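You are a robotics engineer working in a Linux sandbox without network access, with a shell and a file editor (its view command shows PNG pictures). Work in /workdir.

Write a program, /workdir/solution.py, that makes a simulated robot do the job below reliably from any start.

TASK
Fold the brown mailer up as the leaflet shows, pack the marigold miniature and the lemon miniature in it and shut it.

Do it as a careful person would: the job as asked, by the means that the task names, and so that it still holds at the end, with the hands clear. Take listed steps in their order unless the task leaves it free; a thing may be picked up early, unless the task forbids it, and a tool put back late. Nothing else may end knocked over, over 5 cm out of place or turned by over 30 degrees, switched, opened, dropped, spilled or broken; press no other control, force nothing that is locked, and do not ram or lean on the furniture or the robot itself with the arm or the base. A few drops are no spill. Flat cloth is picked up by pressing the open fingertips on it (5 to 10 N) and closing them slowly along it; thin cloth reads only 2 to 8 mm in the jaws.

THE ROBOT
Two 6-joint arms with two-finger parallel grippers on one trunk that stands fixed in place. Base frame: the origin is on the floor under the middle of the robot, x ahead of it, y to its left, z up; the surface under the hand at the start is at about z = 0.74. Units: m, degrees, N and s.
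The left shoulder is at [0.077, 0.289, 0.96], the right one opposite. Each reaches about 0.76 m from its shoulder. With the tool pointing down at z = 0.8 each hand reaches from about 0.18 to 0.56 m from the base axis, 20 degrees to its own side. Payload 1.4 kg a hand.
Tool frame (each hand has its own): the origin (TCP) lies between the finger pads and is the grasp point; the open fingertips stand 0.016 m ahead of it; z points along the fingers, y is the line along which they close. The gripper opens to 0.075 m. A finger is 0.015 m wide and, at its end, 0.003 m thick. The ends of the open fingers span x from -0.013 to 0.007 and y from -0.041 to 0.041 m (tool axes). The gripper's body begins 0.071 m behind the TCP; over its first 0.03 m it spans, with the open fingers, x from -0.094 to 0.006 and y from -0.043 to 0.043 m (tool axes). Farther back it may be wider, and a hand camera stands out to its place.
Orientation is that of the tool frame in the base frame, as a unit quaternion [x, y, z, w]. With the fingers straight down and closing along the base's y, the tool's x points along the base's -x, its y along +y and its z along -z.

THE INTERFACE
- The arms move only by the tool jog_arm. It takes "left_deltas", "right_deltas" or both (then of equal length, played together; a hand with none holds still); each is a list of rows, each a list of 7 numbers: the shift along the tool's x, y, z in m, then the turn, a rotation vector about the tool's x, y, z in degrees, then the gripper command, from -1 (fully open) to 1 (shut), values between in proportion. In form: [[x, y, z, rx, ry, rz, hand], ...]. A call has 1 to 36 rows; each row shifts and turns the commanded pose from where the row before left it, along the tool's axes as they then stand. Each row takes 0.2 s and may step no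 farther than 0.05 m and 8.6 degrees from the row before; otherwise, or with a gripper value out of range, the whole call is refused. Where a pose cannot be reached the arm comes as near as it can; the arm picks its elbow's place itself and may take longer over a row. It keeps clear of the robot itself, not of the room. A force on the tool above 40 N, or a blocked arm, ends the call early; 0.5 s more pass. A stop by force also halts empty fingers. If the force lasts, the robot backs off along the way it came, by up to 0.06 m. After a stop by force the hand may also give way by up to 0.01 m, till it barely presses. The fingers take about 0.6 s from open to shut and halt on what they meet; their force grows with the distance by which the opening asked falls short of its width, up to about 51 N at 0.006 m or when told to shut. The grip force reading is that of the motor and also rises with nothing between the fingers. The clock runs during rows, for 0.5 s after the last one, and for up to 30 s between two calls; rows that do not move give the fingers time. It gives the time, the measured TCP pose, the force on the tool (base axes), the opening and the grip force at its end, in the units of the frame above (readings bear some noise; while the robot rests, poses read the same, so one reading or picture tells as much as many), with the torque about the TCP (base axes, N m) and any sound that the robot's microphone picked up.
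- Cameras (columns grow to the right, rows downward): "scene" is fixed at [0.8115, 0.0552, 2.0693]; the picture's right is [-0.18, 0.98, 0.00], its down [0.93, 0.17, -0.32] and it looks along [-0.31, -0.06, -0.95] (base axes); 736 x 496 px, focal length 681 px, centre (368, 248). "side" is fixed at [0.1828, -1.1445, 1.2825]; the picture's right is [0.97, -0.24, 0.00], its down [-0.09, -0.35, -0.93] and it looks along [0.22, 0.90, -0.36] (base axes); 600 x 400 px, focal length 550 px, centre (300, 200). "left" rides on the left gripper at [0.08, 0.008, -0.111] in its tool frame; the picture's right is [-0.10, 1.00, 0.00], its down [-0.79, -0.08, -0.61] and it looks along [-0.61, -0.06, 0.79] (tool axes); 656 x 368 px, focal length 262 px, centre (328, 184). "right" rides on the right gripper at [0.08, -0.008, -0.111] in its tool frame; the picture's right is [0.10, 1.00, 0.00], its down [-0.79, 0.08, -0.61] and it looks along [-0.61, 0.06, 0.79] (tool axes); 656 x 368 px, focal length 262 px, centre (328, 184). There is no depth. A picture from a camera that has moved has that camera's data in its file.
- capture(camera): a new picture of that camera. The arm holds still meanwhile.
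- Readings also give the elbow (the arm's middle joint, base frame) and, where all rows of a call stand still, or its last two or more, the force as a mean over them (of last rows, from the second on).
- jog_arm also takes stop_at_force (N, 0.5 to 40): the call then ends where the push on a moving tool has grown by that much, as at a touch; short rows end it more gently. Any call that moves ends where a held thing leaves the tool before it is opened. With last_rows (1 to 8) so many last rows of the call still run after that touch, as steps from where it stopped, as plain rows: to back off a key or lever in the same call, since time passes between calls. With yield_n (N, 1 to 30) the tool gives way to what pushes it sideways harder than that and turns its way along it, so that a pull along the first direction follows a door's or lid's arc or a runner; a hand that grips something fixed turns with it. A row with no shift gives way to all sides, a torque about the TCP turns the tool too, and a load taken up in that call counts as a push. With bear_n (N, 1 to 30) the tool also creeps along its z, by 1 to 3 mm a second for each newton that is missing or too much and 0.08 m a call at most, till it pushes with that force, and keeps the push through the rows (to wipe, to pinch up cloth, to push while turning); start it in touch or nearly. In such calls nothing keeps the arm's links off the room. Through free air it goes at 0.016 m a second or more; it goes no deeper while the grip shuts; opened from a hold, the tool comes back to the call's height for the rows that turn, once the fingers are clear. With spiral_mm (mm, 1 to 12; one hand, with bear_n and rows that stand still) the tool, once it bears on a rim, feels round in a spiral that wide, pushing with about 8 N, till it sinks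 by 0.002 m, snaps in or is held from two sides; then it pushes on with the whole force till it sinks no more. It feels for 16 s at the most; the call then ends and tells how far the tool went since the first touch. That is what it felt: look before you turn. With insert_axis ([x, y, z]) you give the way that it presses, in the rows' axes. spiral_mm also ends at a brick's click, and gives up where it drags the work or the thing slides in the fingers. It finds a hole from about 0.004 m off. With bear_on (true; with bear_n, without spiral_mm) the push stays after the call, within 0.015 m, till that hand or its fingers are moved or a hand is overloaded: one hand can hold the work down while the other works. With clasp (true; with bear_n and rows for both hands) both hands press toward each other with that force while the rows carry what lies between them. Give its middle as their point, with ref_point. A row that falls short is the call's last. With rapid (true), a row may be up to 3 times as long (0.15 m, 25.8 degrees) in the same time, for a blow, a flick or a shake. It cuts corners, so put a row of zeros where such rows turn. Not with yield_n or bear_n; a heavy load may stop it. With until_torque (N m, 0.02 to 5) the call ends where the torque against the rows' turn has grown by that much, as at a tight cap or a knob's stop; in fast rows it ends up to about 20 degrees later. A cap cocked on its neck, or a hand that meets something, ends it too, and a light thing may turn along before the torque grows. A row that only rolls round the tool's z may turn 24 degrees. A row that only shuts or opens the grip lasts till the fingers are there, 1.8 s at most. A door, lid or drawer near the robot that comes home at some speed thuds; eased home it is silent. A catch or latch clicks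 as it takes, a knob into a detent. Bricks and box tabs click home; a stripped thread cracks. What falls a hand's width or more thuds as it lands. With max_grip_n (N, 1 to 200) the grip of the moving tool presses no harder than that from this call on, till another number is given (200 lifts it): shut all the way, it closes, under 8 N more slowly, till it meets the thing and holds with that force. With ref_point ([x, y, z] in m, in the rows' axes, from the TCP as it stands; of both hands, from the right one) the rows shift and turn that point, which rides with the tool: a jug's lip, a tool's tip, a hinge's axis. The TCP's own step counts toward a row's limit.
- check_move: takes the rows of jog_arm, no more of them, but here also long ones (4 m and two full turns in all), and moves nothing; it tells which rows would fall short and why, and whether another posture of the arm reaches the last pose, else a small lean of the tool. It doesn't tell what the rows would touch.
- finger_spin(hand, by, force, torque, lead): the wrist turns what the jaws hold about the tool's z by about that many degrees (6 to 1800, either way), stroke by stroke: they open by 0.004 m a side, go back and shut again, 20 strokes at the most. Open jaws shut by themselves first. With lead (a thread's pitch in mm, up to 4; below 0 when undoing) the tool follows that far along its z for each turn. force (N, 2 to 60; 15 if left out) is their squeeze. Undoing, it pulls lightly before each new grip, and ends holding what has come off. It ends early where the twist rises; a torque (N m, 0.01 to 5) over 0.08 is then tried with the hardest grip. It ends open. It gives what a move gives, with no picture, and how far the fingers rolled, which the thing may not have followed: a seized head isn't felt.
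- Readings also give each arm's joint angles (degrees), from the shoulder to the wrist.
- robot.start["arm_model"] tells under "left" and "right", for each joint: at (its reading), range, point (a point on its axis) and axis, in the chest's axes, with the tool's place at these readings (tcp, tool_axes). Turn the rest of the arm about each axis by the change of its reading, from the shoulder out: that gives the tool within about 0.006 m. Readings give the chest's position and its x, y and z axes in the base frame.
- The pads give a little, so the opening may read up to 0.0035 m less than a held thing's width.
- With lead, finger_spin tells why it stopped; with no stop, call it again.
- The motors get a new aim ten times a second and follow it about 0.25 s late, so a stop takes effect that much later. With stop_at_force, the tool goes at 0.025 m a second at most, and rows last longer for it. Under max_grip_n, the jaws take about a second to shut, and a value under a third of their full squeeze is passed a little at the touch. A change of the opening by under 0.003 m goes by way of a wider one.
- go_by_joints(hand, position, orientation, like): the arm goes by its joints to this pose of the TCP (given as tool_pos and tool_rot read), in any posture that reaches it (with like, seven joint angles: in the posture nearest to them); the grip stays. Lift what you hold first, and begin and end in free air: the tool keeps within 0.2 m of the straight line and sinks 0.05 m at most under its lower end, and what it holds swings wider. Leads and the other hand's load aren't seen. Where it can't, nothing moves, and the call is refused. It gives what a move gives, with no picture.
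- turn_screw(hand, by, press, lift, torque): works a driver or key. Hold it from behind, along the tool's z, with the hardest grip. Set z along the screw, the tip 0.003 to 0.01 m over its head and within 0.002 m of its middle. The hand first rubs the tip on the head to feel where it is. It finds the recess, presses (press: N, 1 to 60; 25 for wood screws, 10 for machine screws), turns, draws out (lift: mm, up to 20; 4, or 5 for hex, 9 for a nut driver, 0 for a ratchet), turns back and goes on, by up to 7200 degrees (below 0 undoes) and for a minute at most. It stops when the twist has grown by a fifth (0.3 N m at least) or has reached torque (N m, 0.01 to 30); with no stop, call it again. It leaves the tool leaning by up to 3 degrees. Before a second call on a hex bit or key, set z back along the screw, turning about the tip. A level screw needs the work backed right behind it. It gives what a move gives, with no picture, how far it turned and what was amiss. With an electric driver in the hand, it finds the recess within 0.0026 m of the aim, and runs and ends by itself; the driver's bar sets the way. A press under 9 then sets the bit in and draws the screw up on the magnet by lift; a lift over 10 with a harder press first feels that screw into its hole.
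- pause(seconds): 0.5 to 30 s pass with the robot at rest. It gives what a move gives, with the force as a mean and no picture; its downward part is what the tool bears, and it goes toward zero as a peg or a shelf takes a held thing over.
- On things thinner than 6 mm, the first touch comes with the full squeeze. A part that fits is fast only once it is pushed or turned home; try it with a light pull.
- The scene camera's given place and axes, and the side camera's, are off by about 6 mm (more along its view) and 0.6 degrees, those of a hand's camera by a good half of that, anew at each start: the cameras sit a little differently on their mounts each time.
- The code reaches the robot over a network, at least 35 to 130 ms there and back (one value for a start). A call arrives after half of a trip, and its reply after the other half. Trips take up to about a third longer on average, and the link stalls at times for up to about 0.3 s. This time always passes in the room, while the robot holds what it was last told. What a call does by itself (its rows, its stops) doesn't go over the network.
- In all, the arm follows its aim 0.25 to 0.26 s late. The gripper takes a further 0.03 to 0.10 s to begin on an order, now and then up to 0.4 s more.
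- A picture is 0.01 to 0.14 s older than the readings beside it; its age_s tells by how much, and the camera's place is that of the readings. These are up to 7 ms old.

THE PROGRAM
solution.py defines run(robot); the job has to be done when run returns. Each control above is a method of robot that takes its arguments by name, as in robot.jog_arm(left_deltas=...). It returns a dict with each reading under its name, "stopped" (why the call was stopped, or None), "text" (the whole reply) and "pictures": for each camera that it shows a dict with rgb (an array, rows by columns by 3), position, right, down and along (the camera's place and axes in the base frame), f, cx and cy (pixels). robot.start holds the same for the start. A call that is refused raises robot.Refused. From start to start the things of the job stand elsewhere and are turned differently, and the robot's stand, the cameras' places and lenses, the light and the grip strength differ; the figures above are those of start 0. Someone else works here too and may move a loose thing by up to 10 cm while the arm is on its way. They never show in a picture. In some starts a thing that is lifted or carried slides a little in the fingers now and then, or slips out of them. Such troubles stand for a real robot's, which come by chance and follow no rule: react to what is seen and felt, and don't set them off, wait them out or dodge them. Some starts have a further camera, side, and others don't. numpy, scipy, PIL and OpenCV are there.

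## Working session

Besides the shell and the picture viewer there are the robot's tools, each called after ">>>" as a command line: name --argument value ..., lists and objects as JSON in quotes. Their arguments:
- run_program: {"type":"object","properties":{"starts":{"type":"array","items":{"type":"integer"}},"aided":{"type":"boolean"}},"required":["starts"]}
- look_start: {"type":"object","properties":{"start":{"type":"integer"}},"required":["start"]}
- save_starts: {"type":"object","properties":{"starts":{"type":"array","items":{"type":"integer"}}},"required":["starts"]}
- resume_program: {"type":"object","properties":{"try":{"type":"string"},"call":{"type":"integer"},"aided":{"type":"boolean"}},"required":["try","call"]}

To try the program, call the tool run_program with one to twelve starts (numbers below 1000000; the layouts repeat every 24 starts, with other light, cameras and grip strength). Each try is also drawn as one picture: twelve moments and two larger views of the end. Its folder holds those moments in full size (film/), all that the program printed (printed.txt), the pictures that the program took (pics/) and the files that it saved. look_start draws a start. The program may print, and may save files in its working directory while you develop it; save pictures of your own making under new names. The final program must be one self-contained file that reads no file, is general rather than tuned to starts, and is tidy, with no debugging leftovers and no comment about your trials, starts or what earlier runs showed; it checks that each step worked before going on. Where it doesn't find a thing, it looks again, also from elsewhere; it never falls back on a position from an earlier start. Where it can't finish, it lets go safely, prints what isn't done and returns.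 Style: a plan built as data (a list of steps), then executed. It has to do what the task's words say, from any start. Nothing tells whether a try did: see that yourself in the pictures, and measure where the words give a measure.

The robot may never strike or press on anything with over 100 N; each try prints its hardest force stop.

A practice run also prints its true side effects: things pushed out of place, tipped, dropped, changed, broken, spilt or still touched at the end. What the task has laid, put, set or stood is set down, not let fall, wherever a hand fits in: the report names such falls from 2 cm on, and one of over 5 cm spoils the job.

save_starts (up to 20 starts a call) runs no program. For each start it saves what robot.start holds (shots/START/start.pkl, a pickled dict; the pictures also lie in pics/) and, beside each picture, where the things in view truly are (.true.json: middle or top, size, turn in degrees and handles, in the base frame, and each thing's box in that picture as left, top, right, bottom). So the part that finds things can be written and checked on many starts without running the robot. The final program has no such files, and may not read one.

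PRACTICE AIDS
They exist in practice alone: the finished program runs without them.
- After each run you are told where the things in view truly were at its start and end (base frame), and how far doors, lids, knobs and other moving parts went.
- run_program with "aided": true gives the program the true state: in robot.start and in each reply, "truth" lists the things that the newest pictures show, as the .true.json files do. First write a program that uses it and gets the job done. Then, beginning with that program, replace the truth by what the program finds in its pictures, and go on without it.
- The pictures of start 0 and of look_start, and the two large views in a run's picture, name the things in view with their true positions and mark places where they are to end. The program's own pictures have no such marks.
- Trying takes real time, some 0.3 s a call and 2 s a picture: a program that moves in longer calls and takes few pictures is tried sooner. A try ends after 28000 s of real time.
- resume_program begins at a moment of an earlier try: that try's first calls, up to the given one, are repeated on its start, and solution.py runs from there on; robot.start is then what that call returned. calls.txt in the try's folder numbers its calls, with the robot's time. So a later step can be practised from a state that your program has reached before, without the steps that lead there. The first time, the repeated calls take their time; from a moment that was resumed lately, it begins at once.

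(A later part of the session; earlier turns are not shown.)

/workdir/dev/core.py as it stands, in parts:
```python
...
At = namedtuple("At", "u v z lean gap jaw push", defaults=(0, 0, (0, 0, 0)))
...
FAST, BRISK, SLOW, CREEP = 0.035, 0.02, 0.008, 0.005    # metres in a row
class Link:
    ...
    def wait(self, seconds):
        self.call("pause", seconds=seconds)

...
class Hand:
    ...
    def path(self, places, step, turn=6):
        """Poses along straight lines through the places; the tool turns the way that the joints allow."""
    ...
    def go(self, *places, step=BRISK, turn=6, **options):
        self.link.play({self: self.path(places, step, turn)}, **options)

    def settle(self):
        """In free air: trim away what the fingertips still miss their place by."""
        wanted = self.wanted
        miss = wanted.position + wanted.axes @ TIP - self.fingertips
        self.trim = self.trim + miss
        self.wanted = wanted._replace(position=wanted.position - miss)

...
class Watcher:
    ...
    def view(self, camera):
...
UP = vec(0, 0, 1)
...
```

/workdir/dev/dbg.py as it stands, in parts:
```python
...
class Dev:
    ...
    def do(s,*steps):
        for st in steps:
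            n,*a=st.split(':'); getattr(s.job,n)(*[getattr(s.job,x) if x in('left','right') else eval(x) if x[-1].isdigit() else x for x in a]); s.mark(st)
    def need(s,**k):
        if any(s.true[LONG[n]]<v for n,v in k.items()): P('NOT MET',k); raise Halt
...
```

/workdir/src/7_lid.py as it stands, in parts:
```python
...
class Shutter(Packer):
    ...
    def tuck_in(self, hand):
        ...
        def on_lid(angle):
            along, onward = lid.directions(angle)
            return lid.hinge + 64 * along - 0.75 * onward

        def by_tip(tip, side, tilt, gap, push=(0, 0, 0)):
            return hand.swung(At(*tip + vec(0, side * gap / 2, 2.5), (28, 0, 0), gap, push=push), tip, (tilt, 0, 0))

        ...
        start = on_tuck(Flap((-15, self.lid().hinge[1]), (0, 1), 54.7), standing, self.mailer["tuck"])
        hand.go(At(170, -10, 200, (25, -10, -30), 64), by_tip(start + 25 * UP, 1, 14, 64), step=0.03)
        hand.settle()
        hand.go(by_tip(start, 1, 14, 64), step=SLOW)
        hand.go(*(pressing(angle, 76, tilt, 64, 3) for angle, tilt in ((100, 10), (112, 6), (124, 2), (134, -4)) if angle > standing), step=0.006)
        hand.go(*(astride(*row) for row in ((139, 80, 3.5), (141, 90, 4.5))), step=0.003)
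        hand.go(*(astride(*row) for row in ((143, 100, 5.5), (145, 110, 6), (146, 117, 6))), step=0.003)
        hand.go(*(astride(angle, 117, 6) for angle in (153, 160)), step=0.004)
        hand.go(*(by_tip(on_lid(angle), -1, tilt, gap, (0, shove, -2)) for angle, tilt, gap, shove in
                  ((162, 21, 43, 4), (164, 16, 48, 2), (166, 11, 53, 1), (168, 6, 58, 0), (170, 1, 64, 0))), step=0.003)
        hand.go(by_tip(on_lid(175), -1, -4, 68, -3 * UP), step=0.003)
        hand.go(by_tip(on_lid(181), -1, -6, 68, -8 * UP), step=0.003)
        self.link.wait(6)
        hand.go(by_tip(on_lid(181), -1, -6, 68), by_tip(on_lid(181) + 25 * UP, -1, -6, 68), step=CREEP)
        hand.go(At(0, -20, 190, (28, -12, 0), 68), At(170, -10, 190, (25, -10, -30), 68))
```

```bash
cd /workdir; cat dev/dbg.py; cat solution.py; cat o.sh s.sh; cat off/lid.sh; cat off/t.py; ls off
```

```text
"development harness: logs every call, lets the truth stand in for look(), resumes from a logged state"
import sys,os,pickle,inspect,copy,time
import numpy as np, core
from core import *
np.set_printoptions(precision=1,suppress=True,linewidth=200)
def P(*a):
    with open('out.txt','a') as f: print(*a,file=f)
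SHORT={'front':'F','back':'B','lid':'L','tuck':'T'}
for s in('left','right'):
    for a,b in(('front ear','fe'),('back ear','be'),('wing','w'),('outer','o'),('top','t'),('inner','i')): SHORT[f'{s} {a}']=s[0]+b
LONG={v:k for k,v in SHORT.items()}
def key(n): return n[13:].replace('wall top','top').replace(' wall','').replace(' flap','').replace('lid wing','wing')
MID={k:(np.min(p.outline,0)+np.max(p.outline,0))/2 for k,p in PANELS.items()}
def chain(k): return [] if k=='base' else [k]+chain(PANELS[k].parent)
def loadlog(d):
    o=[]
    with open('/workdir/runs/'+d+'/log.pkl','rb') as f:
        while True:
            try: o.append(pickle.load(f))
            except EOFError: return o
def variant(): return int(os.getcwd().split('start')[-1])//24
class Halt(Exception): pass
SKIP=('link','mailer','frame','left','right','hands','robot')
class Dev:
    def __init__(s,robot,resume=None,truth=True,cams=None):
        s.job=j=JOB[0](robot) if not resume else JOB[0](type('R',(),dict(start={'pictures':{},**robot.start})))
        j.link.robot=s.robot=robot; s.fake=type(robot).__name__=='Fake'; s.n=0; s.true=Mailer(); s.gauge=(np.zeros(3),0.); s.things={}; s.shown={}; s.cams=cams; s.t0=time.time()
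        if resume:
            e=[e for e in loadlog(resume[0]) if e['n']==resume[1]][-1]; s.n=e['n']; s.gauge=e['gauge']; s.true.update(e['true']); s.things=e['things']
            j.mailer.update(e['mailer']); j.link.readings={**e['readings'],**robot.start}; vars(j).update(e['job'])
            for h in j.hands: vars(h).update(e['hands'][h.name])
        s.absorb(robot.start); real=j.link.call; look=j.look
        def call(control,**kw):
            try: r=real(control,**kw)
            except Trouble as t: P('   REFUSED',str(t)[:300]); raise
            s.n+=1; s.absorb(r); s.log(control,kw,r); s.dump(control,kw); return r
        j.link.call=call
        def cheat(*a,**kw):
            if truth=='only':
                s.job.view('scene') if not s.fake else None; r=1
            else: r=look(*a,**kw); s.compare()
            if truth: j.mailer.update(s.true)
            s.dump('look',{}); return r
        j.look=cheat
        cal=j.calibrate_all
        def calibrate_all():
            cal(); s.gauge=(np.zeros(3),0.); s.absorb(j.link.readings,s.first); t=s.true; d=wrap(j.mailer['yaw']-t['yaw']); s.gauge=(j.mailer.centre-yawed(d)@t.centre,d); s.absorb(j.link.readings,s.first)
            P('gauge',1000*(j.mailer.centre-vec(*s.first[0]['centre'])),round(d,1),*[f'\n {h.name} {h.offsets} {h.shift*1000} {h.mount[:3]*1000} {h.mount[3:]}' for h in j.hands]); s.dump('cal',{})
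        j.calibrate_all=calibrate_all; s.first=[t for t in robot.start.get('truth',[]) if t['name']=='brown mailer']
    def dump(s,control,kw):
        j=s.job
        e=dict(n=s.n,control=control,camera=kw.get('camera'),gauge=s.gauge,true=dict(s.true),things=s.things,mailer=dict(j.mailer),readings={k:v for k,v in j.link.readings.items() if k not in('pictures','text','arm_model')},
               job={k:v for k,v in vars(j).items() if k not in SKIP and not callable(v)},hands={h.name:{k:v for k,v in vars(h).items() if k not in SKIP} for h in j.hands},where=s.where())
        with open('log.pkl','ab') as f: pickle.dump(e,f)
    def g(s,p): return s.gauge[0]+yawed(s.gauge[1])@vec(*p)
    def absorb(s,r,truth=None):
        T=truth or r.get('truth') or []; m=s.true; parts={key(t['name']):t for t in T if 'now' in t}
        m.update({k:t['now'] for k,t in parts.items()})
        for t in T:
            if 'miniature' in t['name']: s.things={**s.things,t['name'].split()[0]:(*s.g(t['centre']),t['yaw']+s.gauge[1],t['tilt'])}
            if t['name']=='brown mailer':
                m['yaw']=wrap(t['yaw']+s.gauge[1]); c=s.g(t['centre']); s.tilt=t['tilt']; m['tilt']=0
                if t['tilt']>3:
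                    # lying on the back wall: the yaw comes from the hinges
                    ax=[p['axis'] for k,p in parts.items() if k in('back','lid','tuck') and 'axis' in p]+[-vec(*p['axis']) for k,p in parts.items() if k=='front' and 'axis' in p]
                    if ax: m['yaw']=wrap(np.degrees(np.arctan2(ax[0][1],ax[0][0]))+s.gauge[1])
                    if abs(t['tilt']-m['back'])<12: m['tilt']=t['tilt']; c=c-m.axes@vec(0,0.0535*(1-cos_sin(t['tilt'])[0]),0)
                m['x'],m['y']=c[:2]; s.z=c[2]
        miss=sorted({p for k in parts for p in chain(k) if p not in parts})
        if miss and getattr(s,'tilt',9)<3 and all('centre' in t for t in parts.values()):
            x0=vec(*[m[k] for k in miss])
            def res(x):
                pl=Mailer({**m,**dict(zip(miss,x))}).placings(); return np.r_[np.concatenate([1000*(placed(pl[k],MID[k])-s.g(t['centre'])) for k,t in parts.items()]),0.05*(x-x0)]
            m.update(zip(miss,least_squares(res,x0,max_nfev=6).x))
    def where(s):
        f=sys._getframe(); o=[]
        while f:
            if f.f_code.co_filename.endswith('core.py') and f.f_code.co_name not in('call','play','go','together','sweep','<genexpr>','<listcomp>','view','wait'): o.append(f'{f.f_code.co_name}')
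            f=f.f_back
        return '<'.join(o[:2])
    def rel(s):
        m,t=s.job.mailer,s.true; d=1000*m.axes.T@(t.centre-m.centre); return d[0],d[1],wrap(t['yaw']-m['yaw'])
    def compare(s):
        m,t=s.job.mailer,s.true; P('   look err %.1f %.1f %.1f'%s.rel(),' '.join(f'{SHORT.get(k,k)}={t[k]:.0f}{m[k]-t[k]:+.0f}' for k in(*SHORT,'tilt') if abs(m[k]-t[k])>3))
    def state(s): return ' '.join(f'{SHORT[k]}={s.true[k]:.0f}' for k in SHORT if abs(s.true[k])>1.5)
    def log(s,control,kw,r):
        j=s.job
        if r.get('stopped'): P('   STOP:',r['stopped'][:140])
        extra=[l for l in r['text'].split('\n') if l and not l.startswith(('stopped in','time','left_','right_','chest','truth','taken','stops so far')) and 'joints allow' not in l]
        if extra: P('   >>',str(extra)[:260])
        if control=='capture': return
        ch={k:s.true[k] for k in SHORT if abs(s.true[k]-s.shown.get(k,0))>2.5}; s.shown.update(ch)
        o=f"[{s.n} {r['time']:.0f}s] {s.where()}{' wait' if control=='pause' else ''}: "+' '.join(f'{SHORT[k]}={v:.0f}' for k,v in ch.items()); d=s.rel()
        if max(map(abs,d))>1.5 or getattr(s,'tilt',0): o+=' box(%.0f %.0f %.0f t%.0f)'%(*d,getattr(s,'tilt',0))
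        for h in j.hands:
            if h.name+'_deltas' in kw: o+=' %s(%.0f %.0f %.1f) F(%.0f %.0f %.0f)'%(h.name[0],*h.tip,*h.frame.axes.T@h.force*[-h.sign,1,1])+(' o%.1f'%h.opening if h.opening>0.5 else '')
        if s.fake: o+='  '+s.robot.report(); s.robot.shot(f'{s.n} {s.where()[:20]}')
        P(o)
    def mark(s,tag=''): P(f"== [{s.n}] {tag} ({s.true['x']:.3f} {s.true['y']:.3f} {s.true['yaw']:.0f}) {s.state()} {s.minis()} real {time.time()-s.t0:.0f}s")
    def minis(s):
        t=s.true; return ' '.join('%s(%.0f %.0f %.0f y%.0f t%.0f)'%(k[0],*1000*t.axes.T@(vec(*v[:3])-t.centre),wrap(v[3]-t['yaw']),v[4]) for k,v in s.things.items())
    def do(s,*steps):
        for st in steps:
            n,*a=st.split(':'); getattr(s.job,n)(*[getattr(s.job,x) if x in('left','right') else eval(x) if x[-1].isdigit() else x for x in a]); s.mark(st)
    def need(s,**k):
        if any(s.true[LONG[n]]<v for n,v in k.items()): P('NOT MET',k); raise Halt
JOB=[getattr(core,'Job',None) or core.Shutter]
def guard(f):
    def run(robot):
        try: f(robot)
        except Halt: P('HALT')
        except Trouble as e: P('TROUBLE',str(e)[:200])
    return run
import sys; sys.path.insert(0,'/workdir/dev')
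from dbg import *
@guard
def run(robot):
    d=Dev(robot,('069_start4',352),truth='only'); j=d.job
    d.do('shut_lid:right'); j.link.wait(5); d.do('look')
#!/bin/bash
# o.sh [pattern to drop] [width] [lines] [run]
n=${4:-$(ls /workdir/runs | tail -1 | cut -c1-3)}
for d in /workdir/runs/${n}_*; do echo "#### $(basename $d)"; grep -v -E "${1:-zzzz}" $d/out.txt | cut -c1-${2:-150} | tail -${3:-70}; done
#!/bin/bash
n=${1:-$(ls /workdir/runs | tail -1 | cut -c1-3)}
date +%T; for d in /workdir/runs/${n}_*; do echo "### $(basename $d)"; grep -E "${2:-^==|STOP|>>|TROUBLE|NOT MET|REFUSED|gauge|^ left|^ right}" $d/out.txt | cut -c1-170; done
#!/bin/bash
# lid.sh stages extra-angles [more args]
st=$1; ex=$2; shift; shift
python /workdir/off/t.py $st x=0.435 "ang={'B':87,'F':85,'L':6,'lfe':89,'lbe':89,'rfe':89,'rbe':89,'lo':90,'lt':90,'li':90,'ro':90,'rt':90,'ri':90,$ex}" "minis=((0.435,0.035,90),(0.435,-0.035,90))" "$@" 2>&1 | sed -E 's/(lfe|lbe|rfe|rbe|lo|lt|li|ro|rt|ri)=[0-9]+ //g' | cut -c1-200
import sys,os; sys.path.insert(0,'/workdir/dev'); os.chdir('/workdir/off'); os.system('python /workdir/build.py')
from sim import Fake
import dbg,core,numpy as np; dbg.P=print; dbg.Dev.dump=lambda *a:None
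core.SAG[:]=0; core.PLAY[:]=0
a=dict(yaw=-90,x=0.41,y=0,seed=None,ang=None,only=None,views=((-25,35),),cols=4,size=330,span=0.46,err=0.3,minis=())
for s in sys.argv[2:]: k,v=s.split('=',1); a[k]=eval(v)
r=Fake(c=(a['x'],a['y']),yaw=a['yaw'],seed=a['seed'],ang=a['ang'],err=a['err'],minis=a['minis']); d=dbg.Dev(r,truth='only'); d.job.look()
for h in d.job.hands: h.gap=0; h.start_afresh()
try: d.do(*sys.argv[1].split(','))
except core.Trouble as e: print('TROUBLE',e,d.where()); import traceback; print([f'{f.name}:{f.lineno}' for f in traceback.extract_tb(e.__traceback__)])
if a['only']!=0: r.sheet(views=a['views'],only=a['only'],cols=a['cols'],size=a['size'],span=a['span'])
blk.py
cal0.pkl
cal0.py
cal1.py
cal2.py
cal3.py
clr.py
fg3.py
fitgap.py
fitgap2.py
fr.py
gapdata.pkl
k1.py
k2.py
k3.py
k4.py
k5.py
kin.py
kp.py
lid.sh
log.pkl
mc.py
rect.py
replay.py
shots.py
sph.npy
t.py
t0.py
v1.py
v2.py
```

```bash
cd /workdir; ls runs | tail -8; ls runs/070_start4 runs/070_start4/pics | head -60; ./o.sh zzzz 190 60 070; cat dev/../off/../off/sim.py 2>/dev/null | head -5; find / -name sim.py -not -path '*/site-packages/*' 2>/dev/null | head
```

```text
063_start4
064_start4
065_start4
066_start4
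067_start4
068_start4
069_start4
070_start4
runs/070_start4:
calls.txt
film
film.png
log.pkl
out.txt
pics
printed.txt
solution.py

runs/070_start4/pics:
415_scene.json
415_scene.png
433_scene.json
433_scene.png
#### 070_start4
[353 716s] shut_lid: F=85 B=84 T=52 lfe=89 lbe=89 lw=94 lo=90 lt=88 li=93 rfe=89 rbe=89 rw=96 ro=89 rt=89 ri=90 r(1 74 213.9) F(5 -8 -2) o62.2
[354 717s] shut_lid: L=3 T=59 r(2 75 186.4) F(-3 5 3) o62.2
[355 720s] shut_lid: L=16 T=82 r(1 51 159.0) F(5 -10 -1) o62.2
[356 723s] shut_lid: L=12 T=96 r(1 29 124.6) F(2 -5 4) o56.6
[357 724s] shut_lid: L=-4 T=118 box(1 -34 1 t1) r(-1 21 118.7) F(-1 8 5) o43.3
[358 726s] shut_lid: L=1 box(1 -34 1 t0) r(-1 12 117.5) F(-3 8 5) o43.1
   STOP: stopped in row 9 (right hand): the held thing left the tool; the commanded pose is now the measured one
[359 729s] shut_lid: L=16 T=142 box(-2 -46 1 t2) r(-2 -8 97.1) F(5 -5 1) o33.5
[360 730s] shut_lid: L=21 box(3 -57 2 t0) l(169 -48 102.4) F(2 -5 1) o27.9 r(2 -18 85.1) F(-3 5 -0) o32.6
[361 732s] shut_lid: L=46 T=139 box(3 -49 2 t7) r(2 -17 73.7) F(1 -1 8) o32.8
[362 735s] shut_lid: L=58 T=88 box(19 -62 19 t45) r(-7 -22 70.0) F(-2 4 9) o65.0
   STOP: stopped in row 4 (right hand): the held thing left the tool; the commanded pose is now the measured one
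[363 736s] shut_lid: F=88 T=90 box(22 -73 14 t51) r(-9 -22 69.4) F(-3 6 4) o63.6
[364 737s] shut_lid:  box(22 -72 14 t51) l(170 -49 101.2) F(-1 1 2) o27.9 r(-6 -23 65.6) F(-2 2 17) o63.4
[365 744s] shut_lid wait:  box(23 -73 14 t52)
[366 746s] shut_lid: L=36 box(31 -96 14 t35) r(1 -41 82.5) F(-1 1 -3) o63.6
[367 750s] shut_lid: L=25 T=63 box(12 -45 -19 t0) r(172 -9 189.1) F(1 -5 -3) o63.6
== [367] shut_lid:right (0.389 -0.014 -109) F=89 B=83 L=25 T=63 lfe=90 lbe=90 lw=94 lo=90 lt=86 li=93 rfe=89 rbe=90 rw=95 ro=90 rt=89 ri=90 m(-37 16 10 y-180 t0) l(41 16 10 y0 t0) real 91s
[368 755s]  wait:  box(12 -45 -19 t0)
== [369] look (0.389 -0.014 -109) F=89 B=83 L=25 T=63 lfe=90 lbe=90 lw=94 lo=90 lt=86 li=93 rfe=89 rbe=90 rw=95 ro=90 rt=89 ri=90 m(-37 16 10 y-180 t0) l(41 16 10 y0 t0) real 99s
/workdir/dev/sim.py
```

View /workdir/start0/pics/000_scene.png

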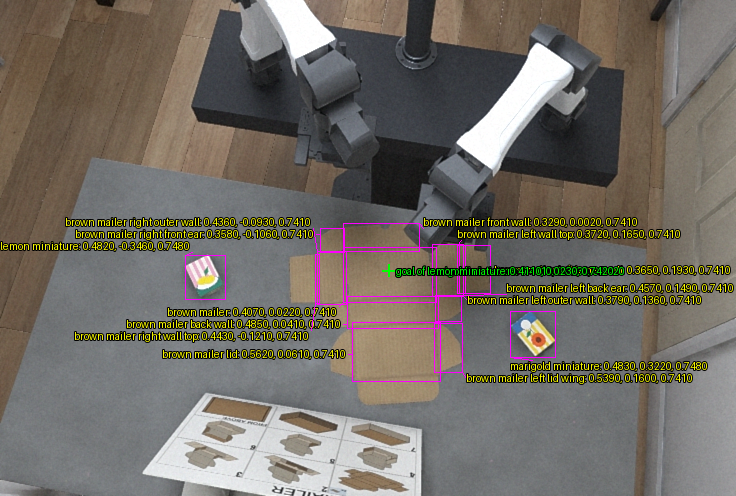

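```bash
cd /workdir; for mu in 0.8 1.1; do echo MU $mu; MU=$mu off/lid.sh back_up:left,tuck_in:right "'lw':92,'rw':92,'T':52" only=0 | tail -22; done; sed -n 1,200p dev/sim.py | cut -c1-220
```

```text
MU 0.8
[1 5s] back_up: F=85 B=85 L=6 T=52 lw=92 rw=92 l(25 85 14.8) F(3 -10 4)   | gap120 lim(15, 'l', -9, 3, 103, 73, 90, -9)
[2 6s] back_up:  l(25 64 16.1) F(1 10 -2)  l.f:B=0 l.f:L=1 | gap120 lim(36, 'l')
[3 7s] feel<hold_down:  l(25 63 15.7) F(1 10 -3)  l.f:L=1 l.f:B=0 | gap120 lim(36, 'l')
[4 8s] feel<hold_down: B=88 box(-0 -2 1 t0) l(25 60 7.3) F(2 1 3)  l.f:L=1 l.f:B=1 | gap120 lim(36, 'l')
[5 8s] feel<hold_down:  box(-0 -2 1 t0) l(25 59 2.7) F(2 -7 4)  l.f:B=1 | gap120 lim(36, 'l')
[6 9s] feel<hold_down:  box(-0 -2 1 t0) l(25 60 2.4) F(3 -7 5)  l.f:B=1 l.f:table=5 | gap120 lim(36, 'l')
[7 11s] hold_down<back_up:  box(-0 -2 1 t0) l(25 60 1.9) F(-0 11 11)  l.f:table=14 l.f:B=1 l.f:L=0 | gap120 lim(37, 'l')
== [7] back_up:left (0.433 0.000 -89) F=85 B=88 L=5 T=52 lw=92 rw=92  real 2s
[8 15s] tuck_in:  box(-1 -2 2 t0) r(-15 57 212.5) F(6 -9 -4) o64.0  l.f:table=15 l.f:B=0 l.f:L=0 | gap120 lim(16, 'r')
[9 16s] tuck_in:  box(-1 -2 2 t0) r(-16 57 188.8) F(-5 9 3) o64.0  l.f:table=15 l.f:B=0 l.f:L=0 r.f:T=1 | gap115 lim(31, 'r')
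[10 20s] tuck_in: B=91 L=48 T=63 box(-2 -1 1 t0) r(-18 -14 116.3) F(3 -8 2) o64.1  l.f:table=14 r.f:T=4 | gap66 lim(38, 'r')
[11 22s] tuck_in: B=89 L=60 T=72 box(-1 0 2 t0) r(-14 -23 98.3) F(-3 2 2) o54.3  l.f:table=15 r.f:T=5 l.f:B=2 | gap66 lim(37, 'r')
[12 24s] tuck_in: B=85 L=70 T=97 box(3 1 5 t0) r(-8 -23 87.0) F(-2 -2 2) o41.9  l.f:table=16 l.f:B=5 r.f:T=8 | gap72 lim(51, 'r')
[13 25s] tuck_in: L=84 box(4 2 6 t0) r(-7 -27 66.6) F(-1 -2 -0) o41.8  l.f:table=15 l.f:B=5 r.f:T=8 | gap79 lim(59, 'r')
[14 29s] tuck_in: T=88 box(2 1 6 t0) r(-16 -36 69.4) F(4 -6 3) o63.9  l.f:table=15 l.f:B=6 r.f:T=8 r.f:L=4 | gap70 lim(56, 'r')
[15 30s] tuck_in:  box(-0 1 6 t0) r(-20 -37 71.8) F(3 -5 10) o67.9  l.f:table=15 r.f:L=10 l.f:B=3 | gap65 lim(50, 'r')
[16 31s] tuck_in: L=88 box(-5 1 7 t0) r(-27 -37 70.2) F(1 -4 18) o67.8  l.f:table=15 l.f:B=7 r.f:L=20 | gap59 lim(48, 'r')
[17 37s] tuck_in wait: L=92 T=84 box(-14 -0 8 t0)  l.f:table=16 l.f:B=5 r.f:L=19 | gap9  lim(999,)
[18 39s] tuck_in:  box(-14 -0 8 t0) r(-18 -44 86.8) F(-1 0 -3) o68.0  l.f:table=15 l.f:B=1 r.f:L=8 | gap54 lim(45, 'r')
[19 43s] tuck_in:  box(-14 -0 8 t0) r(169 -10 190.4) F(-1 0 -3) o68.0  l.f:table=15 l.f:B=0 | gap74 lim(35, 'r')
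== [19] tuck_in:right (0.435 0.014 -82) F=83 B=83 L=91 T=84 lw=92 rw=90  real 13s
MU 1.1
[1 5s] back_up: F=85 B=85 L=6 T=52 lw=92 rw=92 l(25 85 14.8) F(3 -10 4)   | gap120 lim(15, 'l', -9, 3, 103, 73, 90, -9)
[2 6s] back_up:  l(25 64 16.2) F(1 10 -2)  l.f:L=1 l.f:B=0 | gap120 lim(36, 'l')
[3 7s] feel<hold_down:  l(25 63 15.8) F(1 10 -2)  l.f:L=1 l.f:B=0 | gap120 lim(36, 'l')
[4 8s] feel<hold_down: B=88 l(25 60 7.3) F(2 1 3)  l.f:L=2 l.f:B=1 | gap120 lim(36, 'l')
[5 8s] feel<hold_down:  l(25 59 2.6) F(2 -7 4)  l.f:B=1 | gap120 lim(36, 'l')
[6 9s] feel<hold_down:  l(25 60 2.4) F(3 -7 5)  l.f:table=5 | gap120 lim(36, 'l')
[7 11s] hold_down<back_up:  l(25 60 1.9) F(-0 11 11)  l.f:table=14 l.f:B=1 l.f:L=0 | gap120 lim(37, 'l')
== [7] back_up:left (0.434 0.000 -89) F=85 B=88 L=5 T=52 lw=92 rw=92  real 2s
[8 15s] tuck_in:  r(-15 57 212.5) F(6 -9 -4) o64.0  l.f:table=15 l.f:B=0 l.f:L=0 | gap120 lim(16, 'r')
[9 16s] tuck_in:  r(-15 57 188.8) F(-5 8 3) o64.0  l.f:table=15 l.f:B=0 l.f:L=0 r.f:T=1 | gap115 lim(31, 'r')
[10 20s] tuck_in: B=91 L=45 T=72 box(-2 -0 1 t0) r(-17 -14 116.1) F(3 -8 2) o64.1  l.f:table=15 l.f:B=0 r.f:T=4 | gap67 lim(38, 'r')
[11 22s] tuck_in: B=89 L=56 T=83 box(-1 0 2 t0) r(-14 -21 98.4) F(-3 2 2) o54.3  l.f:table=16 r.f:T=5 l.f:B=2 | gap67 lim(37, 'r')
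[12 24s] tuck_in: L=62 T=113 box(1 1 4 t0) r(-11 -17 89.7) F(-2 -1 2) o41.8  l.f:table=15 l.f:B=4 r.f:T=7 | gap71 lim(51, 'r')
[13 25s] tuck_in: L=77 box(2 1 4 t0) r(-10 -22 70.8) F(-2 -2 0) o41.8  l.f:table=15 l.f:B=4 r.f:T=7 | gap74 lim(59, 'r')
[14 29s] tuck_in: T=92 box(-5 0 3 t0) r(-20 -32 73.0) F(4 -5 6) o64.0  l.f:table=15 l.f:B=4 r.f:T=6 r.f:L=7 | gap66 lim(56, 'r')
[15 30s] tuck_in:  box(-9 -0 3 t0) r(-25 -34 75.5) F(3 -4 13) o67.9  l.f:table=15 r.f:L=13 l.f:B=3 | gap61 lim(50, 'r')
[16 31s] tuck_in: L=83 box(-16 -1 3 t0) r(-32 -35 71.0) F(-1 -2 16) o67.8  l.f:table=15 r.f:L=24 l.f:B=5 | gap56 lim(48, 'r')
[17 37s] tuck_in wait: rw=97 box(-26 -1 4 t0)  l.f:table=16 l.f:B=3 r.f:L=18 | gap9  lim(999,)
[18 39s] tuck_in:  box(-16 -2 4 t0) r(-18 -44 86.8) F(-1 0 -3) o68.0  l.f:table=15 r.f:L=11 l.f:B=2 | gap51 lim(45, 'r')
[19 43s] tuck_in:  box(-16 -2 4 t0) r(169 -10 190.4) F(-1 0 -3) o68.0  l.f:table=15 | gap74 lim(35, 'r')
== [19] tuck_in:right (0.433 0.015 -86) F=83 B=87 L=83 T=90 lw=92 rw=97  real 13s
"offline stand-in for the robot: own arm + box model, for designing motions"
import os, numpy as np, mujoco, cv2, copy
from lib import *
def mir(P): return [(-u,v) for u,v in P]
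def flip(P): return [(u,-v) for u,v in P]
def rect(u,v0,v1): return [(-u,v0),(u,v0),(u,v1),(-u,v1)]
EAR=[(88.3,55.5),(135,55.5),(138,59),(138,89.5),(112,104.5),(88.3,106.3)]
WING=[(82.4,109.5),(95,113),(106,121),(116,133),(123,144),(129,156),(129,192),(82.4,208.5)]
TUCK=[(-78.5,212.1),(78.5,212.1),(78.5,242),(73,255),(60,261),(-60,261),(-73,255),(-78.5,242)]
PAN={'base':(None,None,None,[(-90,-53),(90,-53),(90,53),(-90,53)],0),
 'F':('base',(0,-53.5),(-1,0),rect(88.3,-106.7,-53.5),176),'B':('base',(0,53.5),(1,0),rect(88.3,53.5,107.6),176),
 'L':('B',(0,107.6),(1,0),rect(82.4,107.6,212.1),165),'T':('L',(0,212.1),(1,0),TUCK,157)}
for s,k in((1,'r'),(-1,'l')):
    m=(lambda P:P) if s>0 else mir
    PAN[k+'fe']=('F',(s*88.3,0),(0,-s),m(flip(EAR)),51); PAN[k+'be']=('B',(s*88.3,0),(0,-s),m(EAR),51); PAN[k+'w']=('L',(s*82.4,0),(0,-s),m(WING),100)
    PAN[k+'o']=('base',(s*90.8,0),(0,-s),m([(90.8,-54.3),(144.9,-54.3),(144.9,54.3),(90.8,54.3)]),107)
    PAN[k+'t']=(k+'o',(s*144.9,0),(0,-s),m([(144.9,-52),(149.5,-51.3),(149.5,51.3),(144.9,52)]),104)
    PAN[k+'i']=(k+'t',(s*149.5,0),(0,-s),m([(149.5,-51),(202.3,-48.5),(202.3,48.5),(149.5,51)]),102)
TH=1.5; STICKY=('T','ri','li','F','L')
FING=[(x,y,z) for z,x0,t in((16,-7,3),(-10,-24,7),(-71,-90,20)) for x in(x0,6) for y in(0,t)]
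f=lambda P:' '.join('%.5f'%(x/1000) for p in P for x in p)
def xml(c,yaw,mu,minis):
    assets=''
    def body(n):
        nonlocal assets
        par,pv,ax,poly,ln=PAN[n]; assets+=f'<mesh name="{n}" vertex="{f([(u,v,z) for u,v in poly for z in(-TH/2,TH/2)])}"/>'
        j='<freejoint/>' if par is None else f'<joint name="{n}" pos="{f([(*pv,0)])}" axis="{ax[0]} {ax[1]} 0" range="-90 178" limited="true" armature="4e-6" damping="{ln*(4e-5 if n=="B" else 1.5e-5)}" frictionloss="{ln*
        at=f'pos="{c[0]} {c[1]} {0.74+TH/2000}" euler="0 0 {yaw}"' if par is None else ''
        return f'<body name="{n}" {at}>{j}<geom name="{n}" type="mesh" mesh="{n}" density="330" friction="{(float(os.environ.get('MU',1.1)) if n in 'TL' else 1.6) if n in STICKY else mu}"/>'+''.join(body(k) for k in PAN 
    box=body('base'); arms=''; act=''
    for s in(1,-1): assets+=f'<mesh name="fing{s}" vertex="{f([(x,s*y,z) for x,y,z in FING])}"/>'
    for h in HANDS:
        s=SG[h]; ct='contype="2" conaffinity="1"'; G='gravcomp="1"'; I=lambda m:f'<inertial pos="0 0 0.05" mass="{m}" diaginertia="0.002 0.002 0.002"/>'
        J=lambda i,ax,fr:f'<joint name="{h}{i}" axis="{ax}" frictionloss="{fr}" armature="0.03"/>'
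        fing=''.join(f'<body {G}><joint name="{h}f{k}" type="slide" axis="0 {k} 0" armature="0.3" damping="30"/><geom name="{h[0]}.fing{k}" type="mesh" mesh="fing{k}" mass="0.03" friction="0.7" {ct}/></body>' for k in(1,
        arms+=f'''<body pos="0.06 {s*0.3} 0.96" {G}>{J(0,f"0 0 {-s}",0.35)}{I(0.2)}<body pos="0.02 0 0" {G}>{J(1,"0 1 0",1.2)}{I(0.8)}<geom name="{h[0]}.upper" type="capsule" fromto="0 0 0 0 0 0.264" size="0.035" {ct}/>
<body pos="0 0 0.264" {G}>{J(2,"0 1 0",0.5)}{I(0.6)}<geom name="{h[0]}.fore" type="capsule" fromto="-0.06 0 0 -0.06 0 0.245" size="0.033" {ct}/>
<body pos="-0.06 0 0.245" {G}>{J(3,"0 1 0",0.14)}{I(0.3)}<geom name="{h[0]}.j4" type="capsule" fromto="0 0 0 0 0 0.07" size="0.033" {ct}/><geom name="{h[0]}.j5" type="capsule" fromto="0 0 0.0733 -0.055 0 0.0733" size="0.
<body pos="0 0 0.0733" {G}>{J(4,f"{-s} 0 0",0.16)}{I(0.2)}<body {G}>{J(5,f"0 0 {-s}",0.17)}{I(0.3)}<body name="{h}" pos="0.044 0 0.167" {G}><body name="{h}true" {G}>{I(0.01)}
<geom name="{h[0]}.slab" type="box" pos="-0.044 0 -0.086" size="0.05 0.043 0.015" {ct}/><geom name="{h[0]}.motor" type="cylinder" pos="-0.044 0 -0.14" size="0.032 0.04" {ct}/>
<geom name="{h[0]}.cam" type="box" pos="0.086 {s*0.008} -0.119" size="0.012 0.012 0.012" {ct}/><geom name="{h[0]}.stalk" type="capsule" fromto="-0.02 0 -0.125 0.08 {s*0.008} -0.122" size="0.004" {ct}/>{fing}</body></body
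        act+=''.join(f'<position joint="{h}{i}" kp="{kp}" kv="{kv}"/>' for i,(kp,kv) in enumerate(((250,8),(400,14),(250,12),(13,1.2),(15,1),(15,1))))
        act+=''.join(f'<position name="{h}f{k}" joint="{h}f{k}" kp="17000" forcerange="-51 51"/>' for k in(1,-1))
    ms=''.join(f'<body name="m{i}" pos="{p[0]} {p[1]} 0.748" euler="0 0 {p[2]}"><freejoint/><geom name="m{i}" type="box" size="0.026 0.037 0.008" mass="0.03" friction="0.6"/></body>' for i,p in enumerate(minis))
    eq=''.join(f'<joint name="lock{k}" joint1="{k}" polycoef="1.5708 0 0 0 0" active="false"/>' for k in('ro','rt','ri','lo','lt','li'))
    return f'''<mujoco><option timestep="0.001" integrator="implicitfast" cone="elliptic" impratio="20" noslip_iterations="2"/><default><geom solref="0.003 1" solimp="0.97 0.995 0.0005"/></default><asset>{assets}</asset>
<worldbody><geom name="table" type="plane" size="2 2 1" pos="0 0 0.74" friction="0.7" conaffinity="3"/>{box}{ms}{arms}</worldbody><actuator>{act}</actuator><equality>{eq}</equality></mujoco>'''
NAME={v:k for k,v in PARTS.items()}
class Fake:
    class Refused(Exception): pass
    def __init__(s,c=(0.41,0.0),yaw=-90,seed=None,ang=None,err=1.0,minis=()):
        rng=np.random.default_rng(seed); s.rng=rng; e=0 if seed is None else err
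        s.m=m=mujoco.MjModel.from_xml_string(xml(c,yaw,0.5+e*rng.uniform(-.1,.15),minis)); s.d=d=mujoco.MjData(m)
        s.K=[k for k in PAN if k!='base']; s.qa=A([m.joint(k).qposadr[0] for k in s.K]); s.ji=A([m.joint(k).id for k in s.K]); s.ln=A([PAN[k][4] for k in s.K])/1000
        s.mx=np.zeros(len(s.K)); s.th0=np.zeros(len(s.K)); s.ratio=0.53*(1+e*rng.uniform(-.05,.05)); s.cmd={}; s.g={}; s.touch={}; s.gap=(9,''); s.snaps=[]; s.marg=(999,)
        for k,a in (ang or {}).items():
            i=s.K.index(k); s.mx[i]=a/s.ratio/1.2+10 if a>0 else 0; s.th0[i]=a-min(9,a/6); d.qpos[s.qa[i]]=np.radians(a)
        s.aq={h:A([m.joint(h+str(i)).qposadr[0] for i in range(6)]) for h in HANDS}; s.av={h:A([m.joint(h+str(i)).dofadr[0] for i in range(6)]) for h in HANDS}
        for n,h in enumerate(HANDS):
            s.cmd[h]=(A([0.3,SG[h]*0.35,0.97]),D); s.g[h]=1; q=s.q(h,*s.cmd[h]); d.qpos[s.aq[h]]=q; d.ctrl[8*n:8*n+6]=q
            m.body(h+'true').pos[:]=e*rng.normal(size=3)*[0.002,0.002,0.001]; m.body(h+'true').quat[:]=np.roll(Rot.from_rotvec(e*rng.normal(size=3)*0.04).as_quat(),1)
        s.aim=d.ctrl.copy(); s.run(0.3); s.start=s.reply()
    def q(s,h,p,R):
        q,mg=ik(h,p,R); s.marg=min(s.marg,(round(float(mg)),h[0],*[int(x) for x in q])); q=np.clip(q,LIM[:,0],LIM[:,1]); q[4]-=90; return np.radians(q)
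    def crease(s):
        a=np.degrees(s.d.qpos[s.qa]); s.mx=np.maximum(s.mx,abs(a)); mx=np.maximum(s.mx,10); w=mx-s.ratio*(mx-10); k=0.62*s.ln*(1+0.003*mx)/w; band=0.17*s.ln/k
        for sg in(1,-1):
            x=sg*a; p=sg*s.th0; full=lambda r:np.minimum(np.maximum(r*(x-10)-band,0),x-w) if r==s.ratio else np.where(x>10,r*(x-10)-band,-999)
            p=np.maximum(p,np.minimum(x-w-band*(x>10)*0,np.maximum(s.ratio*(x-10)-band,0))); p+=np.maximum(0,full(s.ratio*1.2)-p)*0.005/2.2; s.th0=sg*p
        s.m.jnt_stiffness[s.ji]=np.degrees(k); s.m.qpos_spring[s.qa]=np.radians(s.th0)
        A_=dict(zip(s.K,a))
        for n,k in enumerate('rl'):
            if abs(A_[k+'o']-90)<7 and abs(A_[k+'o']+A_[k+'t']+A_[k+'i']-270)<4 and A_[k+'t']>55: s.d.eq_active[3*n:3*n+3]=1
    def run(s,T):
        m,d=s.m,s.d
        for i in range(int(round(T/0.005))):
            k=np.tile([0.035]*6+[0.03]*2,2); d.ctrl[:]+=(s.aim-d.ctrl)*k; s.crease(); mujoco.mj_step(m,d,5)
            if i%10==0:
                for j,c in enumerate(d.contact):
                    a,b=m.geom(c.geom1).name,m.geom(c.geom2).name
                    if '.' in a or '.' in b:
                        F=np.zeros(6); mujoco.mj_contactForce(m,d,j,F); key=':'.join(sorted((a,b),key=lambda x:'.' not in x)).replace('fing1','f').replace('fing-1','f'); s.touch[key]=max(s.touch.get(key,0),F[0])
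    def hands_gap(s):
        G={h:[i for i in range(s.m.ngeom) if s.m.geom(i).name.startswith(h+'.')] for h in 'lr'}
        return min((round(1000*(mujoco.mj_geomDistance(s.m,s.d,a,b,0.12,None) or 0.12)),s.m.geom(a).name+'/'+s.m.geom(b).name) for a in G['l'] for b in G['r'])
    def jog_arm(s,left_deltas=None,right_deltas=None,max_grip_n=None,**kw):
        rows={h:r for h,r in(('left',left_deltas),('right',right_deltas)) if r}
        assert all(np.linalg.norm(x[:3])<=.05 and np.linalg.norm(x[3:6])<=8.6 and abs(x[6])<=1 for r in rows.values() for x in r)
        for h in rows:
            if max_grip_n:
                for k in(1,-1): s.m.actuator(f'{h}f{k}').forcerange[0]=-min(51,max_grip_n)
        for i in range(len(next(iter(rows.values())))):
            for half in(0,1):
                for h,r in rows.items():
                    p,R=s.cmd[h]; x=A(r[i]); n=8*HANDS.index(h); t=0.5+half/2
                    c=(p+R@x[:3]*t,R@Rot.from_rotvec(np.radians(x[3:6])*t).as_matrix()); s.aim[n:n+6]=s.q(h,*c); s.aim[n+6:n+8]=0.0375*(1-x[6])/2-(0.003 if x[6]>=1 else 0)*(s.opening(h)>0.0005)
                    if half: s.cmd[h]=c
                s.run(0.1)
            g=s.hands_gap(); s.gap=min(s.gap,g) if s.gap[1] else g
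        s.run(0.5); return s.reply()
    def opening(s,h): return float(sum(s.d.joint(f'{h}f{k}').qpos[0] for k in(1,-1)))
    def pause(s,seconds): s.run(seconds); return s.reply()
    def capture(s,camera): r=s.reply(); r['pictures']={camera:None}; return r
    def reply(s):
        m,d=s.m,s.d; r={'time':d.time,'stopped':None,'text':'','pictures':{}}
        for n,h in enumerate(HANDS):
            b=d.body(h); r[h+'_tool_pos']=b.xpos.copy(); r[h+'_tool_rot']=np.roll(b.xquat,-1); r[h+'_opening']=max(0,s.opening(h)); r[h+'_grasp_force']=abs(d.actuator_force[8*n+6])
            Jp,Jr=np.zeros((3,m.nv)),np.zeros((3,m.nv)); mujoco.mj_jacBody(m,d,Jp,Jr,b.id); J=np.vstack([Jp,Jr])[:,s.av[h]]
            r[h+'_ft_force']=-np.linalg.lstsq(J.T,d.actuator_force[8*n:8*n+6],rcond=1e-3)[0][:3].round(1)
        b=d.body('base'); R=b.xmat.reshape(3,3)
        r['truth']=[{'name':'brown mailer','centre':[round(float(x),4) for x in b.xpos],'yaw':round(float(np.degrees(np.arctan2(R[1,0],R[0,0]))),1),'tilt':round(float(np.degrees(np.arccos(min(1,R[2,2]))))),'R':R.copy()}]
        r['truth']+=[{'name':'brown mailer '+NAME[k],'now':round(float(np.degrees(d.qpos[q])),1)} for k,q in zip(s.K,s.qa)]
        return r
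    def report(s):
        o=' '.join(f'{k}={v:.0f}' for k,v in s.touch.items())+f' | gap{s.gap[0]}{" "+s.gap[1] if s.gap[0]<25 else ""} lim{s.marg[:2] if s.marg[0]>15 else s.marg}'; s.touch={}; s.gap=(9,''); s.marg=(999,); return o
    def shapes(s):
        from scipy.spatial import ConvexHull
        m,d=s.m,s.d; out=[]
        for i in range(m.ngeom):
            g=m.geom(i); t=g.type[0]; z=g.size
            if t==0 or g.name[2:] in('upper',): continue
            if t==7: k=g.dataid[0]; V=m.mesh_vert[m.mesh_vertadr[k]:m.mesh_vertadr[k]+m.mesh_vertnum[k]]
            elif t==6: V=A([[a,b,c] for a in(-1,1) for b in(-1,1) for c in(-1,1)])*z
            else: V=A([[z[0]*np.cos(a),z[0]*np.sin(a),c*z[1]] for a in np.arange(10)*0.628 for c in(-1,1)])
            V=V@d.geom_xmat[i].reshape(3,3).T+d.geom_xpos[i]; H=ConvexHull(V)
            out.append((V,H.simplices,H.equations[:,:3],(150,90,80) if g.name[:2]=='l.' else (80,130,80) if g.name[:2]=='r.' else (200,200,255) if g.name[0]=='m' else (110,170,220)))
        return out
    def shot(s,tag=''): s.snaps.append((tag,s.shapes(),s.d.body('base').xpos.copy()))
    def sheet(s,path='/workdir/v/a.jpg',views=((-25,35),),cols=4,size=360,span=0.46,only=None):
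        T=[]
        for tag,sh,c in (s.snaps if only is None else [s.snaps[i] for i in only]):
            for az,el in views:
                a,e=np.radians([az,el]); al=A([np.cos(a)*np.cos(e),-np.sin(a)*np.cos(e),-np.sin(e)]); rt=unit(np.cross(al,[0,0,1])); dn=np.cross(al,rt)
                im=np.full((size,size,3),235,'u1'); Z=np.full((size,size),9.0)
                for V,S,N,col in sh:
                    Q=(V-c-[0.02,0,0.06])@np.c_[rt,dn,al]; px=Q[:,:2]*size/span+size/2
                    for tri,n in zip(S,N):
                        if n@al>-1e-3: continue
                        x0,y0=np.clip(px[tri].min(0).astype(int),0,size); x1,y1=np.clip(px[tri].max(0).astype(int)+2,0,size)
                        if x1<=x0 or y1<=y0: continue
                        mk=np.zeros((y1-y0,x1-x0),'u1'); cv2.fillConvexPoly(mk,((px[tri]-[x0,y0])*16).astype('i4'),1,shift=4)
                        try: w=np.linalg.solve(np.c_[px[tri],np.ones(3)],Q[tri,2])
                        except Exception: continue
                        zz=np.clip(w[0]*np.arange(x0,x1)[None]+w[1]*np.arange(y0,y1)[:,None]+w[2],Q[tri,2].min(),Q[tri,2].max()); k=(mk>0)&(zz<Z[y0:y1,x0:x1])
                        Z[y0:y1,x0:x1][k]=zz[k]; im[y0:y1,x0:x1][k]=np.clip(A(col)*(0.75+0.35*(n@unit([-0.5,-0.3,0.8]))),0,255)
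                im[np.abs(cv2.Laplacian(np.minimum(Z,1),cv2.CV_64F))>0.004]=40; cv2.putText(im,tag,(4,14),0,0.45,(0,0,200),1); T.append(im)
        T+=[T[0]*0]*(-len(T)%cols); cv2.imwrite(path,np.vstack([np.hstack(T[i:i+cols]) for i in range(0,len(T),cols)]))
```

```bash
cd /workdir; python - <<'E'
s=open('src/7_lid.py').read()
i=s.index("        hand.go(*(by_tip(on_lid(angle), -1, tilt, gap, (0, shove, -2))")
s=s[:i]+'''        hand.go(*(by_tip(on_lid(angle), -1, tilt, gap, (0, shove, -1)) for angle, tilt, gap, shove in
                  ((161, 21, 44, 4), (162, 18, 50, 2), (163, 15, 58, 1), (164, 12, 68, 0))), step=0.003)
        hand.go(by_tip(on_lid(164) + 40 * UP, -1, 12, 68), step=SLOW)
        hand.go(At(0, -20, 190, (28, -12, 0), 68), At(170, -10, 190, (25, -10, -30), 68))

    def press_lid(self, hand):
        """Press the lid home with a fingertip near its front edge."""
        lean = (6, -8, -30)
        hand.go(At(120, -20, 170, (15, -10, -30)), At(0, -28, 130, lean), At(0, -28, 105, lean), step=0.03)
        hand.settle()
        hand.go(At(0, -30, 75, lean), At(0, -33, 56, lean, push=(0, 0, -4)), step=CREEP)
        hand.go(At(0, -33, 55, lean, push=(0, 0, -10)), step=CREEP)
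        self.link.wait(6)
        hand.go(At(0, -33, 56, lean), At(0, -33, 80, lean), step=CREEP)
        hand.go(At(0, -30, 150, lean), At(170, -10, 170, (25, -10, -30)))
'''
open('src/7_lid.py','w').write(s)
E
for mu in 0.8 1.1; do echo MU $mu; MU=$mu off/lid.sh back_up:left,tuck_in:right,press_lid:right "'lw':92,'rw':92,'T':52" only=0 | tail -16; done
cat > solution.py <<'E'
import sys; sys.path.insert(0,'/workdir/dev')
from dbg import *
@guard
def run(robot):
    d=Dev(robot,('069_start4',352),truth='only'); j=d.job
    d.do('back_up:left','look','tuck_in:right'); j.link.wait(3); d.do('look'); j.view('side'); d.need(T=80,L=55)
    d.do('press_lid:right','leave_back:left'); j.link.wait(10); d.do('look'); j.view('side')
E
```

```text
MU 0.8
[9 16s] tuck_in:  box(-1 -2 2 t0) r(-16 57 188.8) F(-5 9 3) o64.0  l.f:table=15 l.f:B=0 l.f:L=0 r.f:T=1 | gap115 lim(31, 'r')
[10 20s] tuck_in: B=91 L=48 T=63 box(-2 -1 1 t0) r(-18 -14 116.3) F(3 -8 2) o64.1  l.f:table=14 r.f:T=4 | gap66 lim(38, 'r')
[11 22s] tuck_in: B=89 L=60 T=72 box(-1 0 2 t0) r(-14 -23 98.3) F(-3 2 2) o54.3  l.f:table=15 r.f:T=5 l.f:B=2 | gap66 lim(37, 'r')
[12 24s] tuck_in: B=85 L=70 T=97 box(3 1 5 t0) r(-8 -23 87.0) F(-2 -2 2) o41.9  l.f:table=16 l.f:B=5 r.f:T=8 | gap72 lim(51, 'r')
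[13 25s] tuck_in: L=84 box(4 2 6 t0) r(-7 -27 66.6) F(-1 -2 -0) o41.8  l.f:table=15 l.f:B=5 r.f:T=8 | gap79 lim(59, 'r')
[14 29s] tuck_in: T=88 box(2 1 6 t0) r(-14 -42 67.1) F(4 -6 1) o68.0  l.f:table=15 l.f:B=5 r.f:T=8 | gap70 lim(60, 'r')
[15 31s] tuck_in:  box(2 1 6 t0) r(-16 -40 108.9) F(-2 0 -3) o68.0  l.f:table=14 | gap76 lim(63, 'r')
[16 34s] tuck_in:  box(2 1 6 t0) r(169 -10 190.4) F(-1 0 -3) o68.0  l.f:table=14 l.f:B=0 | gap85 lim(35, 'r')
== [16] tuck_in:right (0.436 -0.003 -84) F=83 B=85 L=83 T=88 lw=92 rw=92  real 9s
[17 36s] press_lid:  box(2 1 6 t0) r(0 -28 105.4) F(2 -0 3)  l.f:table=14 | gap90 lim(26, 'r')
[18 39s] press_lid: L=95 T=82 box(1 1 6 t0) r(-1 -31 58.2) F(0 -0 10)  l.f:table=15 l.f:B=6 r.f:L=15 | gap73 lim(32, 'r')
[19 40s] press_lid:  box(1 1 6 t0) r(-1 -32 53.6) F(-0 1 10)  l.f:table=14 r.f:L=9 l.f:B=0 | gap69 lim(42, 'r')
[20 46s] press_lid wait:  box(1 1 6 t0)  l.f:table=14 r.f:L=9 | gap9  lim(999,)
[21 48s] press_lid:  box(1 1 6 t0) r(-1 -33 80.1) F(-0 1 -3)  l.f:table=14 r.f:L=9 | gap68 lim(36, 'r')
[22 51s] press_lid:  box(1 1 6 t0) r(169 -10 170.0) F(-2 7 1)  l.f:table=14 | gap80 lim(21, 'r')
== [22] press_lid:right (0.436 -0.001 -84) F=83 B=86 L=97 T=81 lw=92 rw=92  real 12s
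MU 1.1
[9 16s] tuck_in:  r(-15 57 188.8) F(-5 8 3) o64.0  l.f:table=15 l.f:B=0 l.f:L=0 r.f:T=1 | gap115 lim(31, 'r')
[10 20s] tuck_in: B=91 L=45 T=72 box(-2 -0 1 t0) r(-17 -14 116.1) F(3 -8 2) o64.1  l.f:table=15 l.f:B=0 r.f:T=4 | gap67 lim(38, 'r')
[11 22s] tuck_in: B=89 L=56 T=83 box(-1 0 2 t0) r(-14 -21 98.4) F(-3 2 2) o54.3  l.f:table=16 r.f:T=5 l.f:B=2 | gap67 lim(37, 'r')
[12 24s] tuck_in: L=62 T=113 box(1 1 4 t0) r(-11 -17 89.7) F(-2 -1 2) o41.8  l.f:table=15 l.f:B=4 r.f:T=7 | gap71 lim(51, 'r')
[13 25s] tuck_in: L=77 box(2 1 4 t0) r(-10 -22 70.8) F(-2 -2 0) o41.8  l.f:table=15 l.f:B=4 r.f:T=7 | gap74 lim(59, 'r')
[14 29s] tuck_in: T=93 box(-1 0 3 t0) r(-15 -38 68.7) F(4 -5 2) o68.0  l.f:table=16 l.f:B=4 r.f:T=6 r.f:L=1 | gap71 lim(60, 'r')
[15 31s] tuck_in:  box(-1 0 3 t0) r(-15 -40 108.9) F(-1 1 -3) o68.0  l.f:table=15 r.f:L=1 | gap75 lim(63, 'r')
[16 34s] tuck_in:  box(-1 0 3 t0) r(169 -10 190.4) F(-1 0 -3) o68.0  l.f:table=15 | gap85 lim(35, 'r')
== [16] tuck_in:right (0.435 0.001 -87) F=83 B=88 L=76 T=93 lw=92 rw=92  real 10s
[17 36s] press_lid:  box(-1 0 3 t0) r(0 -28 105.4) F(2 -0 3)  l.f:table=15 l.f:B=0 | gap90 lim(26, 'r')
[18 39s] press_lid: L=92 T=86 box(-4 0 3 t0) r(-2 -33 57.0) F(-0 -0 9)  l.f:table=15 l.f:B=5 r.f:L=15 | gap73 lim(32, 'r')
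[19 40s] press_lid:  box(-4 0 3 t0) r(-2 -34 52.6) F(-0 -0 9)  l.f:table=15 l.f:B=1 r.f:L=7 | gap69 lim(42, 'r')
[20 46s] press_lid wait:  box(-4 0 3 t0)  l.f:table=15 r.f:L=9 | gap9  lim(999,)
[21 48s] press_lid:  box(-4 0 3 t0) r(-2 -33 80.0) F(-1 0 -3)  l.f:table=15 r.f:L=9 | gap69 lim(36, 'r')
[22 51s] press_lid:  box(-4 0 3 t0) r(169 -10 170.0) F(-2 7 1)  l.f:table=15 l.f:B=0 | gap80 lim(21, 'r')
== [22] press_lid:right (0.435 0.004 -87) F=83 B=88 L=94 T=85 lw=92 rw=92  real 13s
```

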